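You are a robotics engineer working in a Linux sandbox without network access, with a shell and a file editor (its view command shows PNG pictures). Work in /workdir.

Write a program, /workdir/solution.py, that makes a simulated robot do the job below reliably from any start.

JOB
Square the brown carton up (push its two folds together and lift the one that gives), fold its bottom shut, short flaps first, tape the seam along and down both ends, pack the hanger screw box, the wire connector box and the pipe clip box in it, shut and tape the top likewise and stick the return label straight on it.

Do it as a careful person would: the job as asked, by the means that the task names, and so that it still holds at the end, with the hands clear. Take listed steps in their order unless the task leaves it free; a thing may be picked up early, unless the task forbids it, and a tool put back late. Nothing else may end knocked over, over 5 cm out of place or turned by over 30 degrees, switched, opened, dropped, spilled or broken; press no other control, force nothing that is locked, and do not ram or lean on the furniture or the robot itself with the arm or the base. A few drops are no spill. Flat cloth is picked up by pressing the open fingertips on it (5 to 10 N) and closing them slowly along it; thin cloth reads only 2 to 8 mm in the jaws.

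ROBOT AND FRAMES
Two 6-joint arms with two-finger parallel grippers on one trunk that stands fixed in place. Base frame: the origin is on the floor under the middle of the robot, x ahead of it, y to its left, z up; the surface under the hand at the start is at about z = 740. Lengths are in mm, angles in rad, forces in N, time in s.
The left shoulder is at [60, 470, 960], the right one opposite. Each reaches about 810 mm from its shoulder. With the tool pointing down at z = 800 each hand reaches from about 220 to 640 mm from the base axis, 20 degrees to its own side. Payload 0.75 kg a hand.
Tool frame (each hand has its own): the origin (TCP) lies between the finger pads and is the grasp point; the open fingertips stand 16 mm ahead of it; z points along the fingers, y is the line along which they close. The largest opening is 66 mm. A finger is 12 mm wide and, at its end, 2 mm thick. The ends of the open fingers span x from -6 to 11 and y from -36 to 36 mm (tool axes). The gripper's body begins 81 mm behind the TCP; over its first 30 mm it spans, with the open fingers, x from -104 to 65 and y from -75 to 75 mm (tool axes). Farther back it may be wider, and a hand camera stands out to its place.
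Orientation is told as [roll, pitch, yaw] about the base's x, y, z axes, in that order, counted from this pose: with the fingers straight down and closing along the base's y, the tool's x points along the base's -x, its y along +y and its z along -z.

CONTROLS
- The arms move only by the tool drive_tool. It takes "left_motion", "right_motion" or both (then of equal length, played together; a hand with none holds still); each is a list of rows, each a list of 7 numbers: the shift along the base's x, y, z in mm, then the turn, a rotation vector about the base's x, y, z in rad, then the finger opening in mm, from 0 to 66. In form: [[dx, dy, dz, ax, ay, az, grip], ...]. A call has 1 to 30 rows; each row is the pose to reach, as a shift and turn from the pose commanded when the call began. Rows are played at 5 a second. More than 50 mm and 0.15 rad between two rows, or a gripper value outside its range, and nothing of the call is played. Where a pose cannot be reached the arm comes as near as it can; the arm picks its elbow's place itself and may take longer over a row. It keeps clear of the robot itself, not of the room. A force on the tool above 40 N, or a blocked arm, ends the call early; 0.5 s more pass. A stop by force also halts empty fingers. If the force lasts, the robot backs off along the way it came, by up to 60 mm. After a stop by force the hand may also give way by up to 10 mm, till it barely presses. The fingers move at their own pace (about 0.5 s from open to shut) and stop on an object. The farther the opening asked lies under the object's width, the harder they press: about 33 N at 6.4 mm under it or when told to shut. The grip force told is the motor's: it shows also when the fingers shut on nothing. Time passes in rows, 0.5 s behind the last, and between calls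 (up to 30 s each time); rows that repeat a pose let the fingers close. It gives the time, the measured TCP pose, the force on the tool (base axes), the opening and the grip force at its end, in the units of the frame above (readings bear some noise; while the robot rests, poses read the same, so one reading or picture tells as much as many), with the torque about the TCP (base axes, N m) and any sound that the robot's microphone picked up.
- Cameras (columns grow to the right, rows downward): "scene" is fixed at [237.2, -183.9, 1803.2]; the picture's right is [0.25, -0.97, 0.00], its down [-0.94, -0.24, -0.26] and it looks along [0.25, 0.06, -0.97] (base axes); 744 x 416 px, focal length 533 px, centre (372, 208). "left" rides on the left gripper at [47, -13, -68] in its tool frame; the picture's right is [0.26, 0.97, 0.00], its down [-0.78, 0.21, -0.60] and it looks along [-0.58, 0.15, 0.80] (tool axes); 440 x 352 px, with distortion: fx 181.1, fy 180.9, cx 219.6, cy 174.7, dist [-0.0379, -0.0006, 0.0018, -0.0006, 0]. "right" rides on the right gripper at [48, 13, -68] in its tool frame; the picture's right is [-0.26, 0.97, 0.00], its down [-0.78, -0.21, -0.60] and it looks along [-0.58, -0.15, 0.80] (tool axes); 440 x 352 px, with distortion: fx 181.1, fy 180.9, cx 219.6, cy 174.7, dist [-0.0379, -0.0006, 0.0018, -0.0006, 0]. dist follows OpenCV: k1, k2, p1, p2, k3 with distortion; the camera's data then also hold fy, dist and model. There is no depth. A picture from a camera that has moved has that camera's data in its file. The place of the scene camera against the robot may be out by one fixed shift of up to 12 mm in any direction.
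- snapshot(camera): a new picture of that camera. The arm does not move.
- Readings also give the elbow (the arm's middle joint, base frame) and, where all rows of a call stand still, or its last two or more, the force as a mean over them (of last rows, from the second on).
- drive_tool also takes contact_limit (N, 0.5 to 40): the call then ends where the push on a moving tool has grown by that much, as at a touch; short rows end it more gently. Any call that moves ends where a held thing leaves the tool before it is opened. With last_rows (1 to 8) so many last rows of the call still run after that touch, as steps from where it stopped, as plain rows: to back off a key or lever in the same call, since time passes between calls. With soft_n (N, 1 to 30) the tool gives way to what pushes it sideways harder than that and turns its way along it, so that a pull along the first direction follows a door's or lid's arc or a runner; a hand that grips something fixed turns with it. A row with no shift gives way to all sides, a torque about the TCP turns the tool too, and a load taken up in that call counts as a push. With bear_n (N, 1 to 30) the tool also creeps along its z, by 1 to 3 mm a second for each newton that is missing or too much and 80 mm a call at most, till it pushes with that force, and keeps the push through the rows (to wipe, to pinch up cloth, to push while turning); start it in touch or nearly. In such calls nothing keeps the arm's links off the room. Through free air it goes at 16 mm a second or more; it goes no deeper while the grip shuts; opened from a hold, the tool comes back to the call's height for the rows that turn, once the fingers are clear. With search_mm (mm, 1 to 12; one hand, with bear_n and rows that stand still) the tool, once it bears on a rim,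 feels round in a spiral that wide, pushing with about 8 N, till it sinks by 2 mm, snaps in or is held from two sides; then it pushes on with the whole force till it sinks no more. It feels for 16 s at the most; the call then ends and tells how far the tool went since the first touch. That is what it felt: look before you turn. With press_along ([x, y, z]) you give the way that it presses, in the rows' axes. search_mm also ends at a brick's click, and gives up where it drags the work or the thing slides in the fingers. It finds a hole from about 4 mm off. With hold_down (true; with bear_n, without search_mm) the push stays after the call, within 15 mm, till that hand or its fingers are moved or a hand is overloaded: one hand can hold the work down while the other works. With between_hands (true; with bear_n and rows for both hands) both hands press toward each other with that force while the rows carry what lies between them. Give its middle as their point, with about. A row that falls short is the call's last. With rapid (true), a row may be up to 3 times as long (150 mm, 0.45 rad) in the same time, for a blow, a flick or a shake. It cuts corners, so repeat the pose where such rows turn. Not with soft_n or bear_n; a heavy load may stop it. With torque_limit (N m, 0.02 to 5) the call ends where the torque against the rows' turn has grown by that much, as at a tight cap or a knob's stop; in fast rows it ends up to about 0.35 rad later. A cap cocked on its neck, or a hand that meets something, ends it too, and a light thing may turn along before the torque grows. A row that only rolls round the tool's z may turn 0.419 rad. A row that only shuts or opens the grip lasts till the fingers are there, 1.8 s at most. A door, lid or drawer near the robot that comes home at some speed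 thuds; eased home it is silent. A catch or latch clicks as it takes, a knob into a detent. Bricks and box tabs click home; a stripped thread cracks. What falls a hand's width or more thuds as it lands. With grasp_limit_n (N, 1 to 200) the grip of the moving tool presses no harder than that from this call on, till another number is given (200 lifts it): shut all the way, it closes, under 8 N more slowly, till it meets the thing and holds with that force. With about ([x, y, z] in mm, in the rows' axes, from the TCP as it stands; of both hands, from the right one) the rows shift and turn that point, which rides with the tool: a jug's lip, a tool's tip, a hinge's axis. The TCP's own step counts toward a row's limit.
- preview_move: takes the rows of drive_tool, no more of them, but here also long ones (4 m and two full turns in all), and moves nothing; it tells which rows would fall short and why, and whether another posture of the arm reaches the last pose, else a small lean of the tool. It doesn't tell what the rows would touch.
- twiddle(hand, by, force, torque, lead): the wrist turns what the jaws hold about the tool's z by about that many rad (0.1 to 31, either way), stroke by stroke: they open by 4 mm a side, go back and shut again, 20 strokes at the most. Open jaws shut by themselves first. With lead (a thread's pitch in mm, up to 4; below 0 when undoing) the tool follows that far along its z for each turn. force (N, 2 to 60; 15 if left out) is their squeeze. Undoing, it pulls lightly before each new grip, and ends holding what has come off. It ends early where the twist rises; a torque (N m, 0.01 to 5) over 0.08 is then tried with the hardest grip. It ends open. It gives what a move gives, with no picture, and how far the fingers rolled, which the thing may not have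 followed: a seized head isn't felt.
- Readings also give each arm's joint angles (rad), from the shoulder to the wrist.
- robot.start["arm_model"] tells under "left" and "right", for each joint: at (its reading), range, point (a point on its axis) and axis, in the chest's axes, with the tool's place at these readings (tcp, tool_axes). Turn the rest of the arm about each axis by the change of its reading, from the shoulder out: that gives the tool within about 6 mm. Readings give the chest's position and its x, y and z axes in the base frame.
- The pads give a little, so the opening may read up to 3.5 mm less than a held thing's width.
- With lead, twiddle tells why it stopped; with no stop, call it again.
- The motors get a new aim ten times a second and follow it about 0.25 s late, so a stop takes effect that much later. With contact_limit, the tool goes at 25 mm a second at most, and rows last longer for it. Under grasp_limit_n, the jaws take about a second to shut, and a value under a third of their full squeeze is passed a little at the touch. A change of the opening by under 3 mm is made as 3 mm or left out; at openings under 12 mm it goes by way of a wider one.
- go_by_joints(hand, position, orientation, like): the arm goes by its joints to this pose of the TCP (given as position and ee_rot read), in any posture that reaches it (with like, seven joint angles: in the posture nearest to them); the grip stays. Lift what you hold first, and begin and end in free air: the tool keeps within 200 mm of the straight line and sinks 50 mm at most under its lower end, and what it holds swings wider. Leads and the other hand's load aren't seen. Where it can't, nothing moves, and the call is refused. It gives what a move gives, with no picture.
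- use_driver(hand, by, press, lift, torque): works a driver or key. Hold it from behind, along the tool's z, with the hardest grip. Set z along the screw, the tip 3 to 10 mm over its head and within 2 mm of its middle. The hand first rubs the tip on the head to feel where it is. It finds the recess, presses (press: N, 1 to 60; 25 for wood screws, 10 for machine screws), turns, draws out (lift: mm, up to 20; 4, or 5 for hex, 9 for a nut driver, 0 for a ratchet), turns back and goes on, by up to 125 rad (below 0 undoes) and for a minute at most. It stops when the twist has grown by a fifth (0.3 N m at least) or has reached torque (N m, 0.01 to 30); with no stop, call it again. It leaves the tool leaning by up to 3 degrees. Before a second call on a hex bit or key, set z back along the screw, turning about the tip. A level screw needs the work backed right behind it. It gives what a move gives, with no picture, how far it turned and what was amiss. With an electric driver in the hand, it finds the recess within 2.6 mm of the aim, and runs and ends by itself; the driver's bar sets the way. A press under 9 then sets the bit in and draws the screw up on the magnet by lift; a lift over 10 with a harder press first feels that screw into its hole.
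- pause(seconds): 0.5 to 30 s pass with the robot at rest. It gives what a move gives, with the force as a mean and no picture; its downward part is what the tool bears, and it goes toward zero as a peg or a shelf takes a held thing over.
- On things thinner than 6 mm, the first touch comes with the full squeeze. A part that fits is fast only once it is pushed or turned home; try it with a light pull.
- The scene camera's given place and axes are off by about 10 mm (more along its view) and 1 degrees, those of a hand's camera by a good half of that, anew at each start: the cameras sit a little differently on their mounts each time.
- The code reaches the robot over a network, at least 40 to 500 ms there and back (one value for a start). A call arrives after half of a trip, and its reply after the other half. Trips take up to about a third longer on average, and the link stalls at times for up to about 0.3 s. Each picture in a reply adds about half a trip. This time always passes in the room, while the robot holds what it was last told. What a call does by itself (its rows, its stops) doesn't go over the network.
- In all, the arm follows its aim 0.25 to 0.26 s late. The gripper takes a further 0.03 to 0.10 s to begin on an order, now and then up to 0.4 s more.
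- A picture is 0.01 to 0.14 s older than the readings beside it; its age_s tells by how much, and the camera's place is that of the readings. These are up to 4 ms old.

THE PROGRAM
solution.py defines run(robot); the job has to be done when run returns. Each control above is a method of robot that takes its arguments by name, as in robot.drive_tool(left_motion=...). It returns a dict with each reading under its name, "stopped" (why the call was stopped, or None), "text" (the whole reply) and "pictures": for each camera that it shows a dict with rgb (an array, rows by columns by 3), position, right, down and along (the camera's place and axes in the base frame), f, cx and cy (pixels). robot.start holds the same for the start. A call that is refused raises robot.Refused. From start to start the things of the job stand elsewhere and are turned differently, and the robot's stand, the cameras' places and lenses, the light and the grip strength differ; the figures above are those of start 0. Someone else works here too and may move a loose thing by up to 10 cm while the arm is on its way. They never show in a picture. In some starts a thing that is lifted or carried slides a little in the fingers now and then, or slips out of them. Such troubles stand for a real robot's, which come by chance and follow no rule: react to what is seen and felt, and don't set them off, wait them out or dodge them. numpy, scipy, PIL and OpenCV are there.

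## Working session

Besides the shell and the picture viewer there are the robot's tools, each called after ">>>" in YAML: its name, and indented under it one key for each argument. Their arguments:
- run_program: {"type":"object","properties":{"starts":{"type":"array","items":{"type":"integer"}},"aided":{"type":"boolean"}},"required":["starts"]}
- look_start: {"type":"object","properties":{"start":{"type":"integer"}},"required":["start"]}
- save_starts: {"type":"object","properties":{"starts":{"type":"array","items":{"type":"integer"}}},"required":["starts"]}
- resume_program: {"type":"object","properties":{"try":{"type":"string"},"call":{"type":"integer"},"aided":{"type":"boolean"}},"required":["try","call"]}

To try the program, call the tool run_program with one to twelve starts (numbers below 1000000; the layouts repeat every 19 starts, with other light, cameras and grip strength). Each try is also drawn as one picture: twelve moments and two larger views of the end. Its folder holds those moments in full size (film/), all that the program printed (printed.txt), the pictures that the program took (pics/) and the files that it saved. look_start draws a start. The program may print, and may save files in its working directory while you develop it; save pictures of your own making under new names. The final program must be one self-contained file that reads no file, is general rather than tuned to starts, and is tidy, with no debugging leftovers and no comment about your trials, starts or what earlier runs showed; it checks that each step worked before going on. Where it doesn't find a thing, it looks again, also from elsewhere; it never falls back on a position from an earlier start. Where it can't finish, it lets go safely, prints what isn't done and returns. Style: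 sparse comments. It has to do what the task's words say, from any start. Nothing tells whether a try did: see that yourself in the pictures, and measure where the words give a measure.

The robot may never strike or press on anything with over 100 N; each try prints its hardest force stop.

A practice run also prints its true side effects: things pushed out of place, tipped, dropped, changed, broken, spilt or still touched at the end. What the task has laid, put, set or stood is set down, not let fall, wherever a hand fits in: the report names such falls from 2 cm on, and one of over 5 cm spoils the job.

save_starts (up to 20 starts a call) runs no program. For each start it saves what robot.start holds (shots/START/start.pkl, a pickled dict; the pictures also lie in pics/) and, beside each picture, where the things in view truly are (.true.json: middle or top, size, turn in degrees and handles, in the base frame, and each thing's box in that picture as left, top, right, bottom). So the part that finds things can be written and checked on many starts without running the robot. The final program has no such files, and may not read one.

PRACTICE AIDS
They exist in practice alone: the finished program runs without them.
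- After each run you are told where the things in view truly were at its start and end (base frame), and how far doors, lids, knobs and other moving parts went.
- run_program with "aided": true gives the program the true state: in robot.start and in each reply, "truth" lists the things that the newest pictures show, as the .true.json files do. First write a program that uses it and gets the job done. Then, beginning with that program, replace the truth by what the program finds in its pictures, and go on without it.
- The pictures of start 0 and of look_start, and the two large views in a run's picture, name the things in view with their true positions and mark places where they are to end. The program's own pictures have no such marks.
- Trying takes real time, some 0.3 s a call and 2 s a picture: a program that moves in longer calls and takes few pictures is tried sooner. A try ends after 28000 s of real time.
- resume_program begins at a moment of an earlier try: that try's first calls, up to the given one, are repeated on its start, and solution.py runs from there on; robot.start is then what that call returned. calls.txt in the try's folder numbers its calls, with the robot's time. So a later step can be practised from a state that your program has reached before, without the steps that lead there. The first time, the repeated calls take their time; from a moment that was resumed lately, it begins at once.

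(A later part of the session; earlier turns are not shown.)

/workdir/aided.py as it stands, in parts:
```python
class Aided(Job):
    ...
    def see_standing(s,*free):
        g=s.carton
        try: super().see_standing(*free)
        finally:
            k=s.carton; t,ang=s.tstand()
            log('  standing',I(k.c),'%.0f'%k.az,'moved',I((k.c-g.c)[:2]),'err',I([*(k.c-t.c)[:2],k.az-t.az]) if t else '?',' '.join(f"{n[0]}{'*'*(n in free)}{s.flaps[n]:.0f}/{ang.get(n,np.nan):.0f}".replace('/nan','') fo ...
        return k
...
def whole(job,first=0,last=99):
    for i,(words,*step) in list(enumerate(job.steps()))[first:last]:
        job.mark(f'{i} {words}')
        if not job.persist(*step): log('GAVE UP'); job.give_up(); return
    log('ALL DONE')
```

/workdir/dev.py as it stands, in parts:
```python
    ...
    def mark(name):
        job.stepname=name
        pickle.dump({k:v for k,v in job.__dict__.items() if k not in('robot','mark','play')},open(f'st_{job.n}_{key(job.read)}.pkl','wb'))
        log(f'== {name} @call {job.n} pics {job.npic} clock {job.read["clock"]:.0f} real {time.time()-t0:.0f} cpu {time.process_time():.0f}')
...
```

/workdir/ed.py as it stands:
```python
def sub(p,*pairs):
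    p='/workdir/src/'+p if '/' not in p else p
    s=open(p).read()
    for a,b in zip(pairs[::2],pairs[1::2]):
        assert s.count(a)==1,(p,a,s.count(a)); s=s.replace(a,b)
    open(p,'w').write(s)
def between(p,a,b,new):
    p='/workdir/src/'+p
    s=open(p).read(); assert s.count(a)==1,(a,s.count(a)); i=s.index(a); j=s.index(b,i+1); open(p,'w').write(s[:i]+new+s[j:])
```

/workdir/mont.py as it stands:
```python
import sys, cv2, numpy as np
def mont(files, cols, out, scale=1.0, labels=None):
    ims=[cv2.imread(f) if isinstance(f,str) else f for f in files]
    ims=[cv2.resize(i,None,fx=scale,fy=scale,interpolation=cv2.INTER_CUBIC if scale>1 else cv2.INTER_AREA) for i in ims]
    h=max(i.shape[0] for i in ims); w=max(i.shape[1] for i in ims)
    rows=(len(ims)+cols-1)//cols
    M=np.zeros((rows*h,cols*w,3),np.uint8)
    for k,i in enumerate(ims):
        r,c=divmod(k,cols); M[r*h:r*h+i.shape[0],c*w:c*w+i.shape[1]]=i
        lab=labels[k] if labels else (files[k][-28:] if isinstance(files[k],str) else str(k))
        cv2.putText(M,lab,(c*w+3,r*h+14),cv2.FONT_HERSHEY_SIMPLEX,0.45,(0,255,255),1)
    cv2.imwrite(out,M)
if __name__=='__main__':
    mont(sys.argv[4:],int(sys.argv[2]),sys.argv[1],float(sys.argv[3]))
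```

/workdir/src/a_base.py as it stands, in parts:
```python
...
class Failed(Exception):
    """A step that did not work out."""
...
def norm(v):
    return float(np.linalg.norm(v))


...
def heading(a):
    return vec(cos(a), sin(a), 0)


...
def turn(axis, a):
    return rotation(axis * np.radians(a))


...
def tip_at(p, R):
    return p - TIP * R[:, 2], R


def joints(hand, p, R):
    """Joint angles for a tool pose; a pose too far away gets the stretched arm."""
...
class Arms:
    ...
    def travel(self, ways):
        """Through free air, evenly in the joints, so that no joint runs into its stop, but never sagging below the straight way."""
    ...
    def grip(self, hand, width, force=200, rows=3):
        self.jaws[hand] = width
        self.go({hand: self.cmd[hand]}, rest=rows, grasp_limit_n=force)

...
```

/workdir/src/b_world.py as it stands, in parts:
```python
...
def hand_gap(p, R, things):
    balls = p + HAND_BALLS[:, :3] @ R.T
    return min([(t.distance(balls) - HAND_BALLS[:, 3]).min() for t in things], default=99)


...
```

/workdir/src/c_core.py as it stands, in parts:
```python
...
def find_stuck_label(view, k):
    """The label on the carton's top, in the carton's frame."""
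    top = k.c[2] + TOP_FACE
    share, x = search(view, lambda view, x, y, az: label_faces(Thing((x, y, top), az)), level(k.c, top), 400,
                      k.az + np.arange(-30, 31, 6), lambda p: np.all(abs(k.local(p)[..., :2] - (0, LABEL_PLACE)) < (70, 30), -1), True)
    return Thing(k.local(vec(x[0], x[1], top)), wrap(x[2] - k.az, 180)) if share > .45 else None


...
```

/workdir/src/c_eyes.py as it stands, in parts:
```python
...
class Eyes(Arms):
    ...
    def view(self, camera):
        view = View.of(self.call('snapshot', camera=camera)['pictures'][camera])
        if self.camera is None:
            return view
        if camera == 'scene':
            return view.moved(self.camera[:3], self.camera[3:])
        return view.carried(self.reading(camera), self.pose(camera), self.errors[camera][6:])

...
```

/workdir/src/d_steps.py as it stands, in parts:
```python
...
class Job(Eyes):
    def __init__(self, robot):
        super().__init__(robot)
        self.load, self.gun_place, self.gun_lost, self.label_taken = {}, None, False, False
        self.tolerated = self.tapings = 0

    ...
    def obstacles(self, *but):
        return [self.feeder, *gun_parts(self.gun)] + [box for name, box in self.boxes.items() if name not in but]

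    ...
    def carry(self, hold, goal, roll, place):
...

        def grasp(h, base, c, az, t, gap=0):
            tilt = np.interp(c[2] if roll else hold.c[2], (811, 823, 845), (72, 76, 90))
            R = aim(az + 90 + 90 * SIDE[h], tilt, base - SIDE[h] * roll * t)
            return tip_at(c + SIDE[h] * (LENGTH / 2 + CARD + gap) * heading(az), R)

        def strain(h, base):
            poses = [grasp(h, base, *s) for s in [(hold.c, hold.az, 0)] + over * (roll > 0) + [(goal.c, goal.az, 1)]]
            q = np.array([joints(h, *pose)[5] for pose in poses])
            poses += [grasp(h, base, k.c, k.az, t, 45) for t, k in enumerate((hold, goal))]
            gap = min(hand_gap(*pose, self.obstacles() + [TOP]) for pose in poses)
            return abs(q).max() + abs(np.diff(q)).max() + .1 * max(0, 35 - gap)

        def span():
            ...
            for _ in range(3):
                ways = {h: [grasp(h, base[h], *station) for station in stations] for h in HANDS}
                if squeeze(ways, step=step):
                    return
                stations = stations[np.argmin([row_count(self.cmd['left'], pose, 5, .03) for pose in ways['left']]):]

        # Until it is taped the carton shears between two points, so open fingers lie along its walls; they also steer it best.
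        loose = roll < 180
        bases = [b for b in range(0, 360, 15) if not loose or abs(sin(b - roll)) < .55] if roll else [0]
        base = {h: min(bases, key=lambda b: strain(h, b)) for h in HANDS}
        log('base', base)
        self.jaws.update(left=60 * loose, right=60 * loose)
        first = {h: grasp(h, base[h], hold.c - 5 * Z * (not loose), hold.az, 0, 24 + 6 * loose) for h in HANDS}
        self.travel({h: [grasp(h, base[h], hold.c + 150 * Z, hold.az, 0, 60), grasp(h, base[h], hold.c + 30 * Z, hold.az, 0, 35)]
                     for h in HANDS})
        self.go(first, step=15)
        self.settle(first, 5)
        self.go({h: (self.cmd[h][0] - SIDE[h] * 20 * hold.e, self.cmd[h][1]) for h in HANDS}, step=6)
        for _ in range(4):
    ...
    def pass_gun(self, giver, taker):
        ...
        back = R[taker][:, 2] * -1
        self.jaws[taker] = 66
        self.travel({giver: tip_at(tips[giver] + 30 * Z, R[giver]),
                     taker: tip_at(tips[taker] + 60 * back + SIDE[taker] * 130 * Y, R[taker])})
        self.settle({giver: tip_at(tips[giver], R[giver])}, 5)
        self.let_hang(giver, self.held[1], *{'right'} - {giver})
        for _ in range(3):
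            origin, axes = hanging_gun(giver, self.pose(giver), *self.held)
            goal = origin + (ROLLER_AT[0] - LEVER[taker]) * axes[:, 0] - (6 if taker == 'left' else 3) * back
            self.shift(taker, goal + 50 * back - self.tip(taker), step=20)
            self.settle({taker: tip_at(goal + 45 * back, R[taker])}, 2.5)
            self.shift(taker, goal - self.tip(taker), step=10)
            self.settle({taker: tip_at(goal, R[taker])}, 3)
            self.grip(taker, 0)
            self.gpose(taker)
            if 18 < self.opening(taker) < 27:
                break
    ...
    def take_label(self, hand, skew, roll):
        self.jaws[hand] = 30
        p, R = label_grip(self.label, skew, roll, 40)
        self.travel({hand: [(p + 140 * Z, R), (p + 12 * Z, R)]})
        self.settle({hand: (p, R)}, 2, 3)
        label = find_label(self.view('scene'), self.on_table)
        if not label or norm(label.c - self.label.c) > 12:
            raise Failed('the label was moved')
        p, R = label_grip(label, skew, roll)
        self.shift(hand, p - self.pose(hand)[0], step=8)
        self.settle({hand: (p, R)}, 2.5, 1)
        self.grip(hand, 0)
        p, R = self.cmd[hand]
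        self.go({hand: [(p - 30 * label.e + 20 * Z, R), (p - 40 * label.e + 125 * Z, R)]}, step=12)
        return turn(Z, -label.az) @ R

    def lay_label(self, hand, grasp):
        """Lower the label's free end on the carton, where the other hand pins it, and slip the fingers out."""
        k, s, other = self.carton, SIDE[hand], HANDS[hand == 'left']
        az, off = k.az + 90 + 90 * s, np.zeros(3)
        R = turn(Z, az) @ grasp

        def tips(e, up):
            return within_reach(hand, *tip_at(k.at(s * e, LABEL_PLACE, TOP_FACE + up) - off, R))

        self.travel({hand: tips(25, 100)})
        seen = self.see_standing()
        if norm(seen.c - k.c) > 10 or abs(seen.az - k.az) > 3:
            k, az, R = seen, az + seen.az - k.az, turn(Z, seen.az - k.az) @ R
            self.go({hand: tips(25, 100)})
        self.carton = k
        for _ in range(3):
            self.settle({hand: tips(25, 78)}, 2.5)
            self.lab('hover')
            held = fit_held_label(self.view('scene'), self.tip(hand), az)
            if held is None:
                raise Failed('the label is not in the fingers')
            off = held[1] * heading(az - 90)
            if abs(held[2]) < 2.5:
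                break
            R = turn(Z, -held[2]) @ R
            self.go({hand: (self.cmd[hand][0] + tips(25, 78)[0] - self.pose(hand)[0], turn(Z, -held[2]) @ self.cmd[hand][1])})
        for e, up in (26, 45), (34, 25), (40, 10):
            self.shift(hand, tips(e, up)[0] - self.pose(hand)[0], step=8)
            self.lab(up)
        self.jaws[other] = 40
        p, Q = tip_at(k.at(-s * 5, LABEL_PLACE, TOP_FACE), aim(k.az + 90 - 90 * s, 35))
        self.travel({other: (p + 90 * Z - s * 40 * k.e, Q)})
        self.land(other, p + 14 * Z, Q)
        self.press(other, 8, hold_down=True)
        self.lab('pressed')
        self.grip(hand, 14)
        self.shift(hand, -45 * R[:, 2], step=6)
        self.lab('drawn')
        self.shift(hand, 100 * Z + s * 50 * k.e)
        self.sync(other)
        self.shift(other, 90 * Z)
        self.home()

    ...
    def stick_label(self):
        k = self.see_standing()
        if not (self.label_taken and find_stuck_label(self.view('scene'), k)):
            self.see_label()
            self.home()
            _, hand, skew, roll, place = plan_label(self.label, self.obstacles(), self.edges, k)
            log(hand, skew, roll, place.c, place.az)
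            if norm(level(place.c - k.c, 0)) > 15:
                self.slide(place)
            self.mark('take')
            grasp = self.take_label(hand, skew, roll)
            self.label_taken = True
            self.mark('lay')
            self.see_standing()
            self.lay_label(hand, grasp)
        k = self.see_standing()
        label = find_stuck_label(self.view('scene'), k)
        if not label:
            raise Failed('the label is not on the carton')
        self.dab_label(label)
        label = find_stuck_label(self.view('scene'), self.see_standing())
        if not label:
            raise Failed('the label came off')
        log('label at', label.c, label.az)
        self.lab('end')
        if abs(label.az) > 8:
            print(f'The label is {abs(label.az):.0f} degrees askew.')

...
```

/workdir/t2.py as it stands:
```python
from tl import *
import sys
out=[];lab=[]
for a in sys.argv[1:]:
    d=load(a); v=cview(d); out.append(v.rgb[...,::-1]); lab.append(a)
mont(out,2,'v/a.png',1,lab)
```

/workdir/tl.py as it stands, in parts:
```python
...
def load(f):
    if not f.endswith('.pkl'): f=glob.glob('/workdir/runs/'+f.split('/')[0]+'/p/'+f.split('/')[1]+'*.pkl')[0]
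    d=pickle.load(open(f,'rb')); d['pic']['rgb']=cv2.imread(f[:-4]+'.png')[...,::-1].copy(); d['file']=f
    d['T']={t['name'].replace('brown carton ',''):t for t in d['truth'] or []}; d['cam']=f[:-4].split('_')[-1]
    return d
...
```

```bash
cd /workdir; cat > /tmp/e1.py <<'EOF'
from ed import *
sub('d_steps.py',
'''axes[:, 0] - (6 if taker == 'left' else 3) * back''',
'''axes[:, 0] - (8 * back if taker == 'left' else 3 * back - 11 * Y)''')
EOF
PYTHONPATH=. python3 /tmp/e1.py; n=$(grep -n "^== 5" runs/119_start22/log.txt | cut -d: -f1); sed -n $n,$((n+48))p runs/119_start22/log.txt | cut -c1-170; grep edges runs/119_start22/log.txt
```

```text
== 5 pack the wire connector box @call 395 pics 63 clock 737 real 1087 cpu 49
  standing (412,3,793) 90 moved (-1,1) err ? l0 r0 f0 b-21 []
excess 78.6 (390,0,793) 90
#397 L(372,259,845) lag(5,-3,0) F(2,0,4) g66
   share 0.18 [349.4 322.4  -9. ]
#399 L(368,262,930) lag(3,-2,14) F(1,1,-6) g66
#400 L(289,470,1081) lag(-4,0,8) F(1,-0,-6) g66
   share 0.68 [524.2 260.9   0.2]
   share 0.25 [256.6 320.3   9.8]
   share 0.56 [576.1 167.8  89.6]
#402 L(236,321,1039) lag(5,1,1) F(4,-3,5) g66
#404 L(289,470,1082) lag(-4,-2,8) F(-0,-0,-6) g66
   share 0.00 [ 285.7 -410.4   49.4]
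#405 R(299,-133,1033) lag(0,1,7) F(-4,-4,-1) g66
#407 R(292,-469,1088) lag(-1,2,2) F(6,0,3) g66
   share 0.15 [ 216.1 -331.1  120.1]
#408 L(297,93,1032) lag(9,-2,9) F(-7,10,-5) g66
#410 L(293,470,1087) lag(-8,-1,1) F(7,1,4) g66
   share 0.17 [339.2 318.9  89.7]
#411 R(415,-131,1032) lag(2,-1,8) F(-6,-6,-1) g66
#413 R(292,-470,1087) lag(-1,2,3) F(6,0,3) g66
   share 0.08 [ 278.1 -382.8   23.7]
#414 L(413,91,1030) lag(9,-1,12) F(-10,13,-6) g66
#416 L(294,471,1087) lag(-8,-1,0) F(7,-0,4) g66
   share 0.20 [351.4 316.8  89.7]
#417 L(412,312,1033) lag(9,-2,8) F(-9,4,-3) g66
#419 L(293,470,1087) lag(-5,-0,2) F(7,0,3) g66
   share 0.00 [ 285.7 -410.4   49.4]
#420 L(219,315,845) lag(7,-3,-0) F(2,-1,5) g66
   share 0.00 [491.7  94.5  11.4]
#422 L(217,319,937) lag(2,-3,8) F(0,1,-6) g66
#423 L(288,470,1084) lag(-6,-0,5) F(-6,-0,-6) g66
   share 0.68 [524.1 260.8  -0.3]
   share 0.25 [259.6 321.3  10.8]
   share 0.56 [575.9 167.8  89.4]
#425 L(240,322,1041) lag(5,1,-1) F(0,-1,5) g66
#427 L(288,469,1082) lag(-3,-1,8) F(-1,-0,-6) g66
   share 0.00 [ 285.7 -410.4   49.4]
#428 R(298,-134,1034) lag(1,1,7) F(-5,-7,-2) g66
#430 R(292,-469,1087) lag(-1,2,3) F(5,-0,2) g66
   share 0.14 [ 212.6 -330.7  123.5]
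#431 L(298,94,1033) lag(8,-3,9) F(-7,10,-4) g66
#433 L(293,470,1088) lag(-8,-1,1) F(8,-0,4) g66
   share 0.17 [261.8 289.3  44.2]
#434 R(414,-131,1033) lag(2,-2,7) F(-8,-8,-3) g66
#436 R(292,-470,1088) lag(-1,2,2) F(7,1,3) g66
   share 0.07 [ 276.2 -380.3   23.7]
#437 L(413,92,1030) lag(8,-2,12) F(-10,12,-5) g66
#439 L(293,470,1086) lag(-7,-0,1) F(8,0,4) g66
  edges (280,300) carton (561,-326,744) 96 label (615,-62,815) -6 gun (532,-782,740) 20 ['(372,110)', '(439,-19)', '(413,-133)']
```

```bash
cd /workdir; n=$(grep -n "^== 9" runs/119_start19/log.txt | cut -d: -f1); sed -n $n,$((n+60))p runs/119_start19/log.txt | cut -c1-250
```

```text
== 9 stick the label on @call 704 pics 106 clock 1276 real 1855 cpu 73
  standing (398,14,793) 89 moved (1,-1) err ? l96 r95 f91 b90 []
   share 0.78 [635.5 -72.4 -17.3]
#707 L(290,468,1085) lag(0,2,5) F(1,-0,-5) g66 R(289,-469,1083) lag(1,-1,7) F(1,0,-3) g66
right 15 90 [400. 170.   0.] 90
base {'left': 0, 'right': 0}
#708 L(397,188,854) lag(3,-5,8) F(-6,4,5) g60 R(392,-164,851) lag(11,-0,12) F(-6,-3,5) g60
#709 L(397,185,823) lag(3,-2,4) F(-7,2,6) g60 R(393,-159,821) lag(3,3,6) F(-6,-2,5) g60
#710 L(400,183,825) lag(3,-2,5) F(-6,2,6) g60 R(394,-156,823) lag(3,3,9) F(-4,-2,2) g60
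#711 L(399,164,826) lag(3,-3,5) F(-6,3,5) g60 R(394,-137,827) lag(4,4,5) F(-6,-4,4) g60
#712 L(405,155,825) lag(-2,6,5) F(-10,14,8) g60 R(399,-127,827) lag(-1,-6,6) F(-9,-14,9) g60 bear10
#713 L(406,155,825) lag(-3,6,5) F(-9,12,10) g60 R(400,-127,827) lag(-2,-6,6) F(-8,-15,7) g60 bear10
span 250.8 [array([125.8,   6.2,  -1.2]), array([-124.9,    3.9,    0.2])]
#714 L(412,308,826) lag(-11,1,9) F(8,10,-12) g60 R(424,24,827) lag(-26,7,8) F(-9,-21,6) g60 bear10
#715 L(411,313,826) lag(-11,1,3) F(-0,8,-3) g60 R(425,29,826) lag(-24,6,3) F(-9,-20,9) g60 bear8
  standing (419,172,793) 93 moved (19,2) err (6,-2,-0) l96/96 r95/90 f91/90 b90/90 [89.8]
#717 L(403,312,825) lag(-15,-0,4) F(8,14,-6) g60 R(414,27,822) lag(-39,6,8) F(11,-4,-2) g59 bear8
  standing (412,171,793) 93 moved (-7,-1) err (8,-3,-1) l96/96 r95/90 f91/90 b90/90 [89.8]
#719 L(397,310,826) lag(-14,1,4) F(8,16,-7) g60 R(406,24,822) lag(-49,7,8) F(13,-6,-1) g59 bear8
#720 L(395,309,826) lag(-13,2,4) F(6,12,-6) g60 R(401,23,822) lag(-45,8,8) F(11,-4,-2) g59 bear3
#721 L(395,337,831) lag(-0,22,-1) F(-7,-3,4) g60 R(400,-7,815) lag(1,-19,15) F(8,6,-9) g60
#722 L(395,357,984) lag(-1,1,4) F(-1,-1,-6) g60 R(400,-26,972) lag(-3,-2,3) F(-0,1,-7) g60
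#723 L(294,471,1087) lag(-3,3,0) F(5,0,2) g60 R(294,-468,1107) lag(-7,1,-23) F(6,1,3) g60
SLIDE from (398,14,793) 89 to (400,170,793) 90
  standing (406,167,793) 92 moved (-6,-3) err (7,-2,-1) l96/96 r95 f91/90 b90/90 [89.8]
== take @call 726 pics 111 clock 1319 real 1914 cpu 78
#727 R(563,-188,993) lag(4,-6,9) F(-8,-8,-0) g30
#728 R(540,-63,824) lag(5,4,11) F(-6,-9,4) g30
#729 R(543,-59,819) lag(1,5,10) F(-6,-9,5) g30
   share 0.80 [635.5 -73.2 -16.8]
#731 R(580,-59,820) lag(3,3,9) F(-9,-11,5) g30
#732 R(581,-60,816) lag(4,2,13) F(-3,-4,1) g30
#733 R(583,-60,823) lag(3,2,7) F(-6,-3,6) g0
#734 R(548,-50,927) lag(-2,3,26) F(9,12,-6) g0
== lay @call 734 pics 112 clock 1338 real 1932 cpu 79
  standing (406,166,793) 92 moved (-0,-1) err (7,-4,-1) l96/96 r95/90 f91/90 b90/90 [89.8]
#736 R(365,75,945) lag(-3,5,10) F(0,-0,4) g0
#737 R(367,124,944) lag(5,1,11) F(-2,-2,3) g0
  standing (406,166,793) 92 moved (0,0) err (7,-4,-1) l96/96 r95/90 f91/90 b90/90 [89.8]
Trouble: the carton is not where it stood.

#739 L(298,467,1087) lag(-1,0,-0) F(3,-0,1) g60 R(379,102,995) lag(-5,-0,20) F(8,8,-4) g0
#740 L(290,470,1089) lag(0,-0,1) F(3,0,0) g60 R(295,-469,1095) lag(-6,4,-10) F(6,0,4) g0
  standing (405,166,793) 93 moved (-0,0) err (6,-4,-0) l96/96 r95 f91/90 b90/90 [89.8]
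   share -0.23 [387.6 230.6  93.8]
   share 0.38 [237.1 439.5  24.5]
#746 L(291,470,1088) lag(-1,-0,2) F(2,1,0) g60 R(292,-471,1087) lag(-2,1,3) F(5,-1,1) g0
left 0 90 [425. 100.   0.] 90
base {'left': 0, 'right': 0}
#747 L(398,341,857) lag(-0,-6,6) F(1,0,4) g60 R(411,-14,849) lag(8,3,14) F(-6,-6,4) g60
#748 L(393,336,826) lag(5,-0,2) F(-6,-1,6) g60 R(410,-8,819) lag(4,5,8) F(-7,-5,5) g60
#749 L(398,336,826) lag(4,-1,2) F(-7,-0,5) g60 R(413,-4,824) lag(3,6,11) F(-6,-4,4) g60
#750 L(401,316,826) lag(2,-1,2) F(0,1,1) g60 R(411,17,825) lag(3,4,10) F(-6,-6,4) g60
#751 L(407,310,826) lag(-4,5,2) F(0,12,2) g60 R(420,28,825) lag(-5,-7,10) F(-11,-18,9) g60 bear10
#752 L(407,310,826) lag(-4,5,2) F(0,11,2) g60 R(421,28,825) lag(-5,-6,10) F(-12,-19,8) g60 bear10
span 251.6 [array([128.6,   9.1,  -1.2]), array([-123. ,    9.4,   -1.6])]
#753 L(434,247,831) lag(-10,-7,3) F(-8,11,4) g60 R(435,-36,820) lag(-10,-4,14) F(9,0,-8) g60 bear10
#754 L(438,243,826) lag(-13,-10,4) F(-7,14,5) g60 R(437,-41,821) lag(-12,-5,9) F(5,-4,-3) g60 bear8
  standing (436,103,793) 90 moved (11,3) err (6,-0,-1) l96/96 r95/90 f91/90 b90/90 [89.8]
#756 L(435,239,825) lag(-21,-9,5) F(8,12,-3) g60 R(434,-46,820) lag(-20,-2,10) F(11,-2,-4) g59 bear8
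  standing (434,98,793) 90 moved (-2,-5) err (7,-1,-0) l96/96 r95/90 f91/90 b90/90 [89.8]
```

```bash
cd /workdir; cat > twhere.py <<'EOF'
from tl import *
import sys
last=None
for f in sorted(glob.glob(f'/workdir/runs/{sys.argv[1]}/p/*.pkl')):
    d=pickle.load(open(f,'rb')); T={t['name']:t for t in d['truth'] or []}
    t=T.get(sys.argv[2]); now=t and (t['centre'],t['yaw'],t.get('tilt'))
    if (t or f.endswith('scene.pkl')) and now!=last: print(f[-14:],d['step'],d['who'][-3:],now); last=now
EOF
python3 twhere.py 119_start22 'wire connector box'
```

```text
0002_scene.pkl 0 clear the table ['survey', 'calibrate', 'view'] ([438.0, -18.0, 760.0], 97.0, 0)
0061_right.pkl 0 clear the table ['pick_box', 'see_box', 'view'] ([406.0, 262.0, 760.0], -179.0, 0)
0153_scene.pkl 1 square the carton up ['stand_up', 'see_standing', 'view'] ([407.0, 267.0, 760.0], 178.0, 0)
0364_scene.pkl 3 turn it over ['carry', 'see_standing', 'view'] ([411.0, 273.0, 760.0], 177.0, 0)
0366_scene.pkl 3 turn it over ['carry', 'see_standing', 'view'] ([409.0, 276.0, 760.0], 177.0, 0)
0373_scene.pkl 3 turn it over ['turn_over', 'see_standing', 'view'] None
/0398_left.pkl 5 pack the wire connector box ['pick_box', 'see_box', 'view'] ([365.0, 670.0, 26.0], -176.0, 90)
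```

```bash
cd /workdir; cat > /tmp/e1.py <<'EOF'
from ed import *
sub('d_steps.py',
'''        def grasp(h, base, c, az, t, gap=0):
            tilt = np.interp(c[2] if roll else hold.c[2], (811, 823, 845), (72, 76, 90))
            R = aim(az + 90 + 90 * SIDE[h], tilt, base - SIDE[h] * roll * t)
            return tip_at(c + SIDE[h] * (LENGTH / 2 + CARD + gap) * heading(az), R)

        def strain(h, base):
            poses = [grasp(h, base, *s) for s in [(hold.c, hold.az, 0)] + over * (roll > 0) + [(goal.c, goal.az, 1)]]
            q = np.array([joints(h, *pose)[5] for pose in poses])
            poses += [grasp(h, base, k.c, k.az, t, 45) for t, k in enumerate((hold, goal))]
            gap = min(hand_gap(*pose, self.obstacles() + [TOP]) for pose in poses)
            return abs(q).max() + abs(np.diff(q)).max() + .1 * max(0, 35 - gap)
''',
'''        def grasp(h, style, c, az, t, gap=0):
            twist, steep = style
            tilt = np.interp(c[2] if roll else hold.c[2], (811, 823, 845), (72, 76, 90))
            if steep and (t or roll != 90):
                tilt = min(tilt, np.interp(c[2] if roll else 0, (top - 70, top), (58, 90)))
            R = aim(az + 90 + 90 * SIDE[h], tilt, twist - SIDE[h] * roll * t)
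            return tip_at(c + SIDE[h] * (LENGTH / 2 + CARD + gap) * heading(az), R)

        def strain(h, style):
            poses = [grasp(h, style, *s) for s in [(hold.c, hold.az, 0)] + over * (roll > 0) + [(goal.c, goal.az, 1)]]
            q = np.array([joints(h, *pose)[5] for pose in poses])
            poses += [grasp(h, style, k.c, k.az, t, gap) for t, k in enumerate((hold, goal)) for gap in (30, 60)]
            gap = min(hand_gap(*pose, self.obstacles() + [TOP]) for pose in poses)
            near = min(hand_gap(*pose, self.obstacles()) for pose in poses)
            return abs(q).max() + abs(np.diff(q)).max() + .1 * max(0, 35 - gap) + .3 * max(0, 20 - near) + 3 * style[1]
''',
'''        bases = [b for b in range(0, 360, 15) if not loose or abs(sin(b - roll)) < .55] if roll else [0]
        base = {h: min(bases, key=lambda b: strain(h, b)) for h in HANDS}
''',
'''        twists = [a for a in range(0, 360, 15) if not loose or abs(sin(a - roll)) < .55] if roll else [0]
        base = {h: min(itertools.product(twists, (False, True)), key=lambda style: strain(h, style)) for h in HANDS}
''',
'''self.load, self.gun_place, self.gun_lost, self.label_taken = {}, None, False, False''',
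'''self.load, self.gun_place, self.gun_lost = {}, None, False
        self.label_hold, self.label_laid = None, False''',
'''        return turn(Z, -label.az) @ R
''',
'''        self.label_hold = hand, turn(Z, -label.az) @ R
''',
'''        self.travel({hand: tips(25, 100)})
        seen = self.see_standing()
        if norm(seen.c - k.c) > 10 or abs(seen.az - k.az) > 3:
''',
'''        self.travel({hand: tips(25, 100)})
        try:
            seen = self.see_standing()
        except Failed:
            seen = k
        if norm(seen.c - k.c) > 10 or abs(seen.az - k.az) > 3:
''',
'''            if held is None:
                raise Failed('the label is not in the fingers')
''',
'''            if held is None:
                self.label_hold = None
                raise Failed('the label is not in the fingers')
''',
'''        self.grip(hand, 14)
''',
'''        self.grip(hand, 14)
        self.label_hold, self.label_laid = None, True
''',
'''        if not (self.label_taken and find_stuck_label(self.view('scene'), k)):
''',
'''        if not (self.label_hold or self.label_laid and find_stuck_label(self.view('scene'), k)):
''',
'''            grasp = self.take_label(hand, skew, roll)
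            self.label_taken = True
            self.mark('lay')
            self.see_standing()
            self.lay_label(hand, grasp)
''',
'''            self.take_label(hand, skew, roll)
            self.mark('lay')
            self.see_standing()
        if self.label_hold:
            self.lay_label(*self.label_hold)
''')
EOF
PYTHONPATH=. python3 /tmp/e1.py; python3 t2.py 119_start19/0735 119_start19/0738; grep -n "def fit_standing" -B42 -A22 src/c_core.py | cut -c1-170
```

```text
354-        matches = [match_grain(above, view, points, reach) for view in below]
355-        z = least_squares(residuals, z, args=(scale,), max_nfev=12, ftol=1e-4).x
356-    good = np.linalg.norm(misfit(z), axis=1) < 4
357-    log('calibrated', good.sum(), len(good), [len(m) for m in matches], z)
358-    if good.sum() < max(150, .5 * len(good)):
359-        raise Failed('the cameras do not agree')
360-    return split(z)
361-
362-
363-# ---------------------------------------------------------------- finding things
364-
365-def find_flat(scene, empty):
366-    view = carton_view(scene, empty, vec(450, -330, TABLE), 1000)
367-
368-    def score(x):
369-        return view.score(lying_faces(view, *x, 1))
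370-
371-    places = itertools.product(range(320, 640, 30), range(-480, -60, 30), range(60, 130, 10))
372-    best, x = max((maximise(score, seed, (12, 12, 4), 10, 24) for seed in sorted(places, key=score)[-4:]), key=lambda fit: fit[0])
373-    return fit_lying(scene, empty, vec(*x, 2), False)
374-
375-
376-def surprise(x, expected, spread):
377-    """A bounded price for straying from what is expected, so that clear evidence still wins."""
378-    return 220 * np.sum(1 - 1 / (1 + ((x - expected) / spread) ** 2))
379-
380-
381-def fit_lying(scene, empty, guess, wide):
382-    view = carton_view(scene, empty, vec(guess[0], guess[1] - 60, TABLE + 60), 720)
383-
384-    def score(x):
385-        return view.score(lying_faces(view, *x)) - 5 * surprise(x[3], guess[3], 8)
386-
387-    seeds = [(guess, (6, 6, 2, 3))]
388-    if wide:
389-        for turns, angles in (range(-75, 76, 15), [1]), ((-15, 0, 15), (25, 50, 70, 90)):
390-            places = [guess * (1, 1, 1, 0) + step for step in itertools.product(range(-100, 101, 50), range(-120, 121, 40), turns, angles)]
391-            seeds += [(seed, (20, 20, 6, 8)) for seed in sorted(places, key=score)[-2:]]
392-    best, x = max((maximise(score, *seed, 12, 28) for seed in seeds), key=lambda fit: fit[0])
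393-    return maximise(score, np.r_[x[:3], max(x[3], 0)], (2, 2, .7, 2), 6, 20)
394-
395-
396:def fit_standing(scene, empty, height, guess, free):
397-    """Place, turn, shear and flap angles; only the free flaps may be far from their guess."""
398-    view = carton_view(scene, empty, vec(guess[0], guess[1], height), 560)
399-    gap = bool({'front', 'back'} & set(free) and min(guess[4:6]) > 60)
400-    free = [4 + FLAPS.index(flap) for flap in free]
401-    # A long flap that is half open looks much like a shut one, so it has to show clearly.
402-    likely, doubt = (90, 2) if gap else (guess[free], 1)
403-    stiff = np.array([0, 0, 0, 40 if height == ON_BOTTOM else 6] + [1.5 * (i not in free) for i in range(4, 8)])
404-
405-    def score(x):
406-        return (view.score(standing_faces(view, height, *x, gap=gap)) - stiff @ (x - guess) ** 2 - doubt * surprise(x[free], likely, 15)
407-                - surprise(x[:3], guess[:3], (25, 25, 8)))
408-
409-    def flaps(x):
410-        for i in free[::-1]:
411-            x = max((np.r_[x[:i], angle, x[i + 1:]] for angle in range(-42, 115, 6)), key=score)
412-        return x
413-
414-    places = [guess + np.r_[shift, np.zeros(5)] for shift in itertools.product(*[range(-100, 101, 25)] * 2, (-20, -10, 0, 10, 20))]
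415-    fits = []
416-    for seed in [guess, flaps(guess)] + sorted(places, key=score)[-2:]:
417-        x = maximise(score, seed, (12, 12, 4, 1, 2, 2, 2, 2), 7, 24)[1]
418-        fits.append(maximise(score, flaps(x), (3, 3, 1.5, 1, 4, 4, 4, 4), 7, 24))
```

View /workdir/v/a.png

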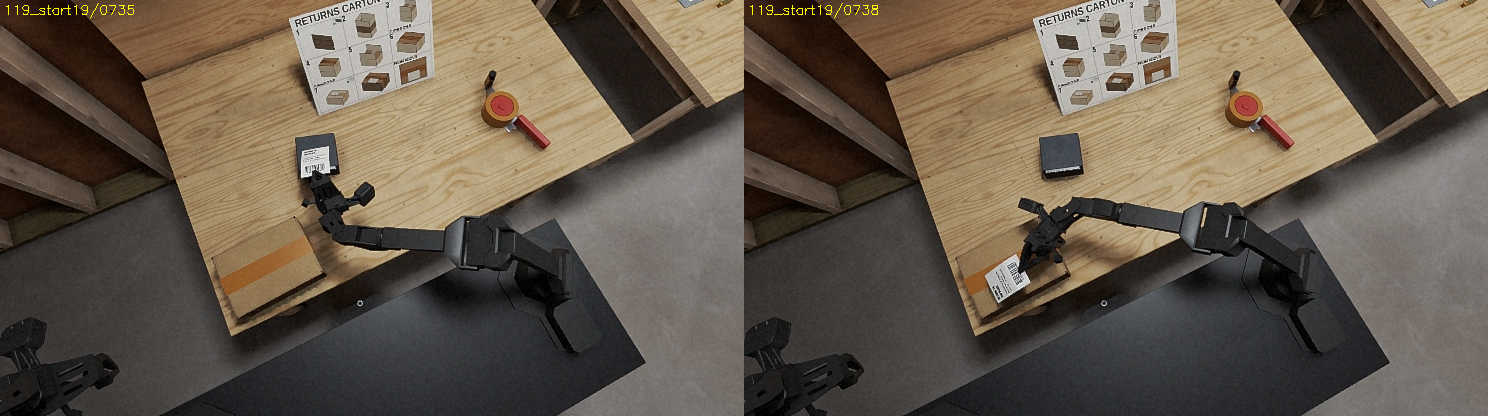

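```bash
cd /workdir; cat > cfg.py <<'EOF'
exec(open('/workdir/aided.py').read())
def main(s):
    whole(s,int(s.stepname[0]) if s.stepname[:1].isdigit() else 0)
EOF
python3 -c "import dev; dev.load()" && echo ok
```

```text
ok
```

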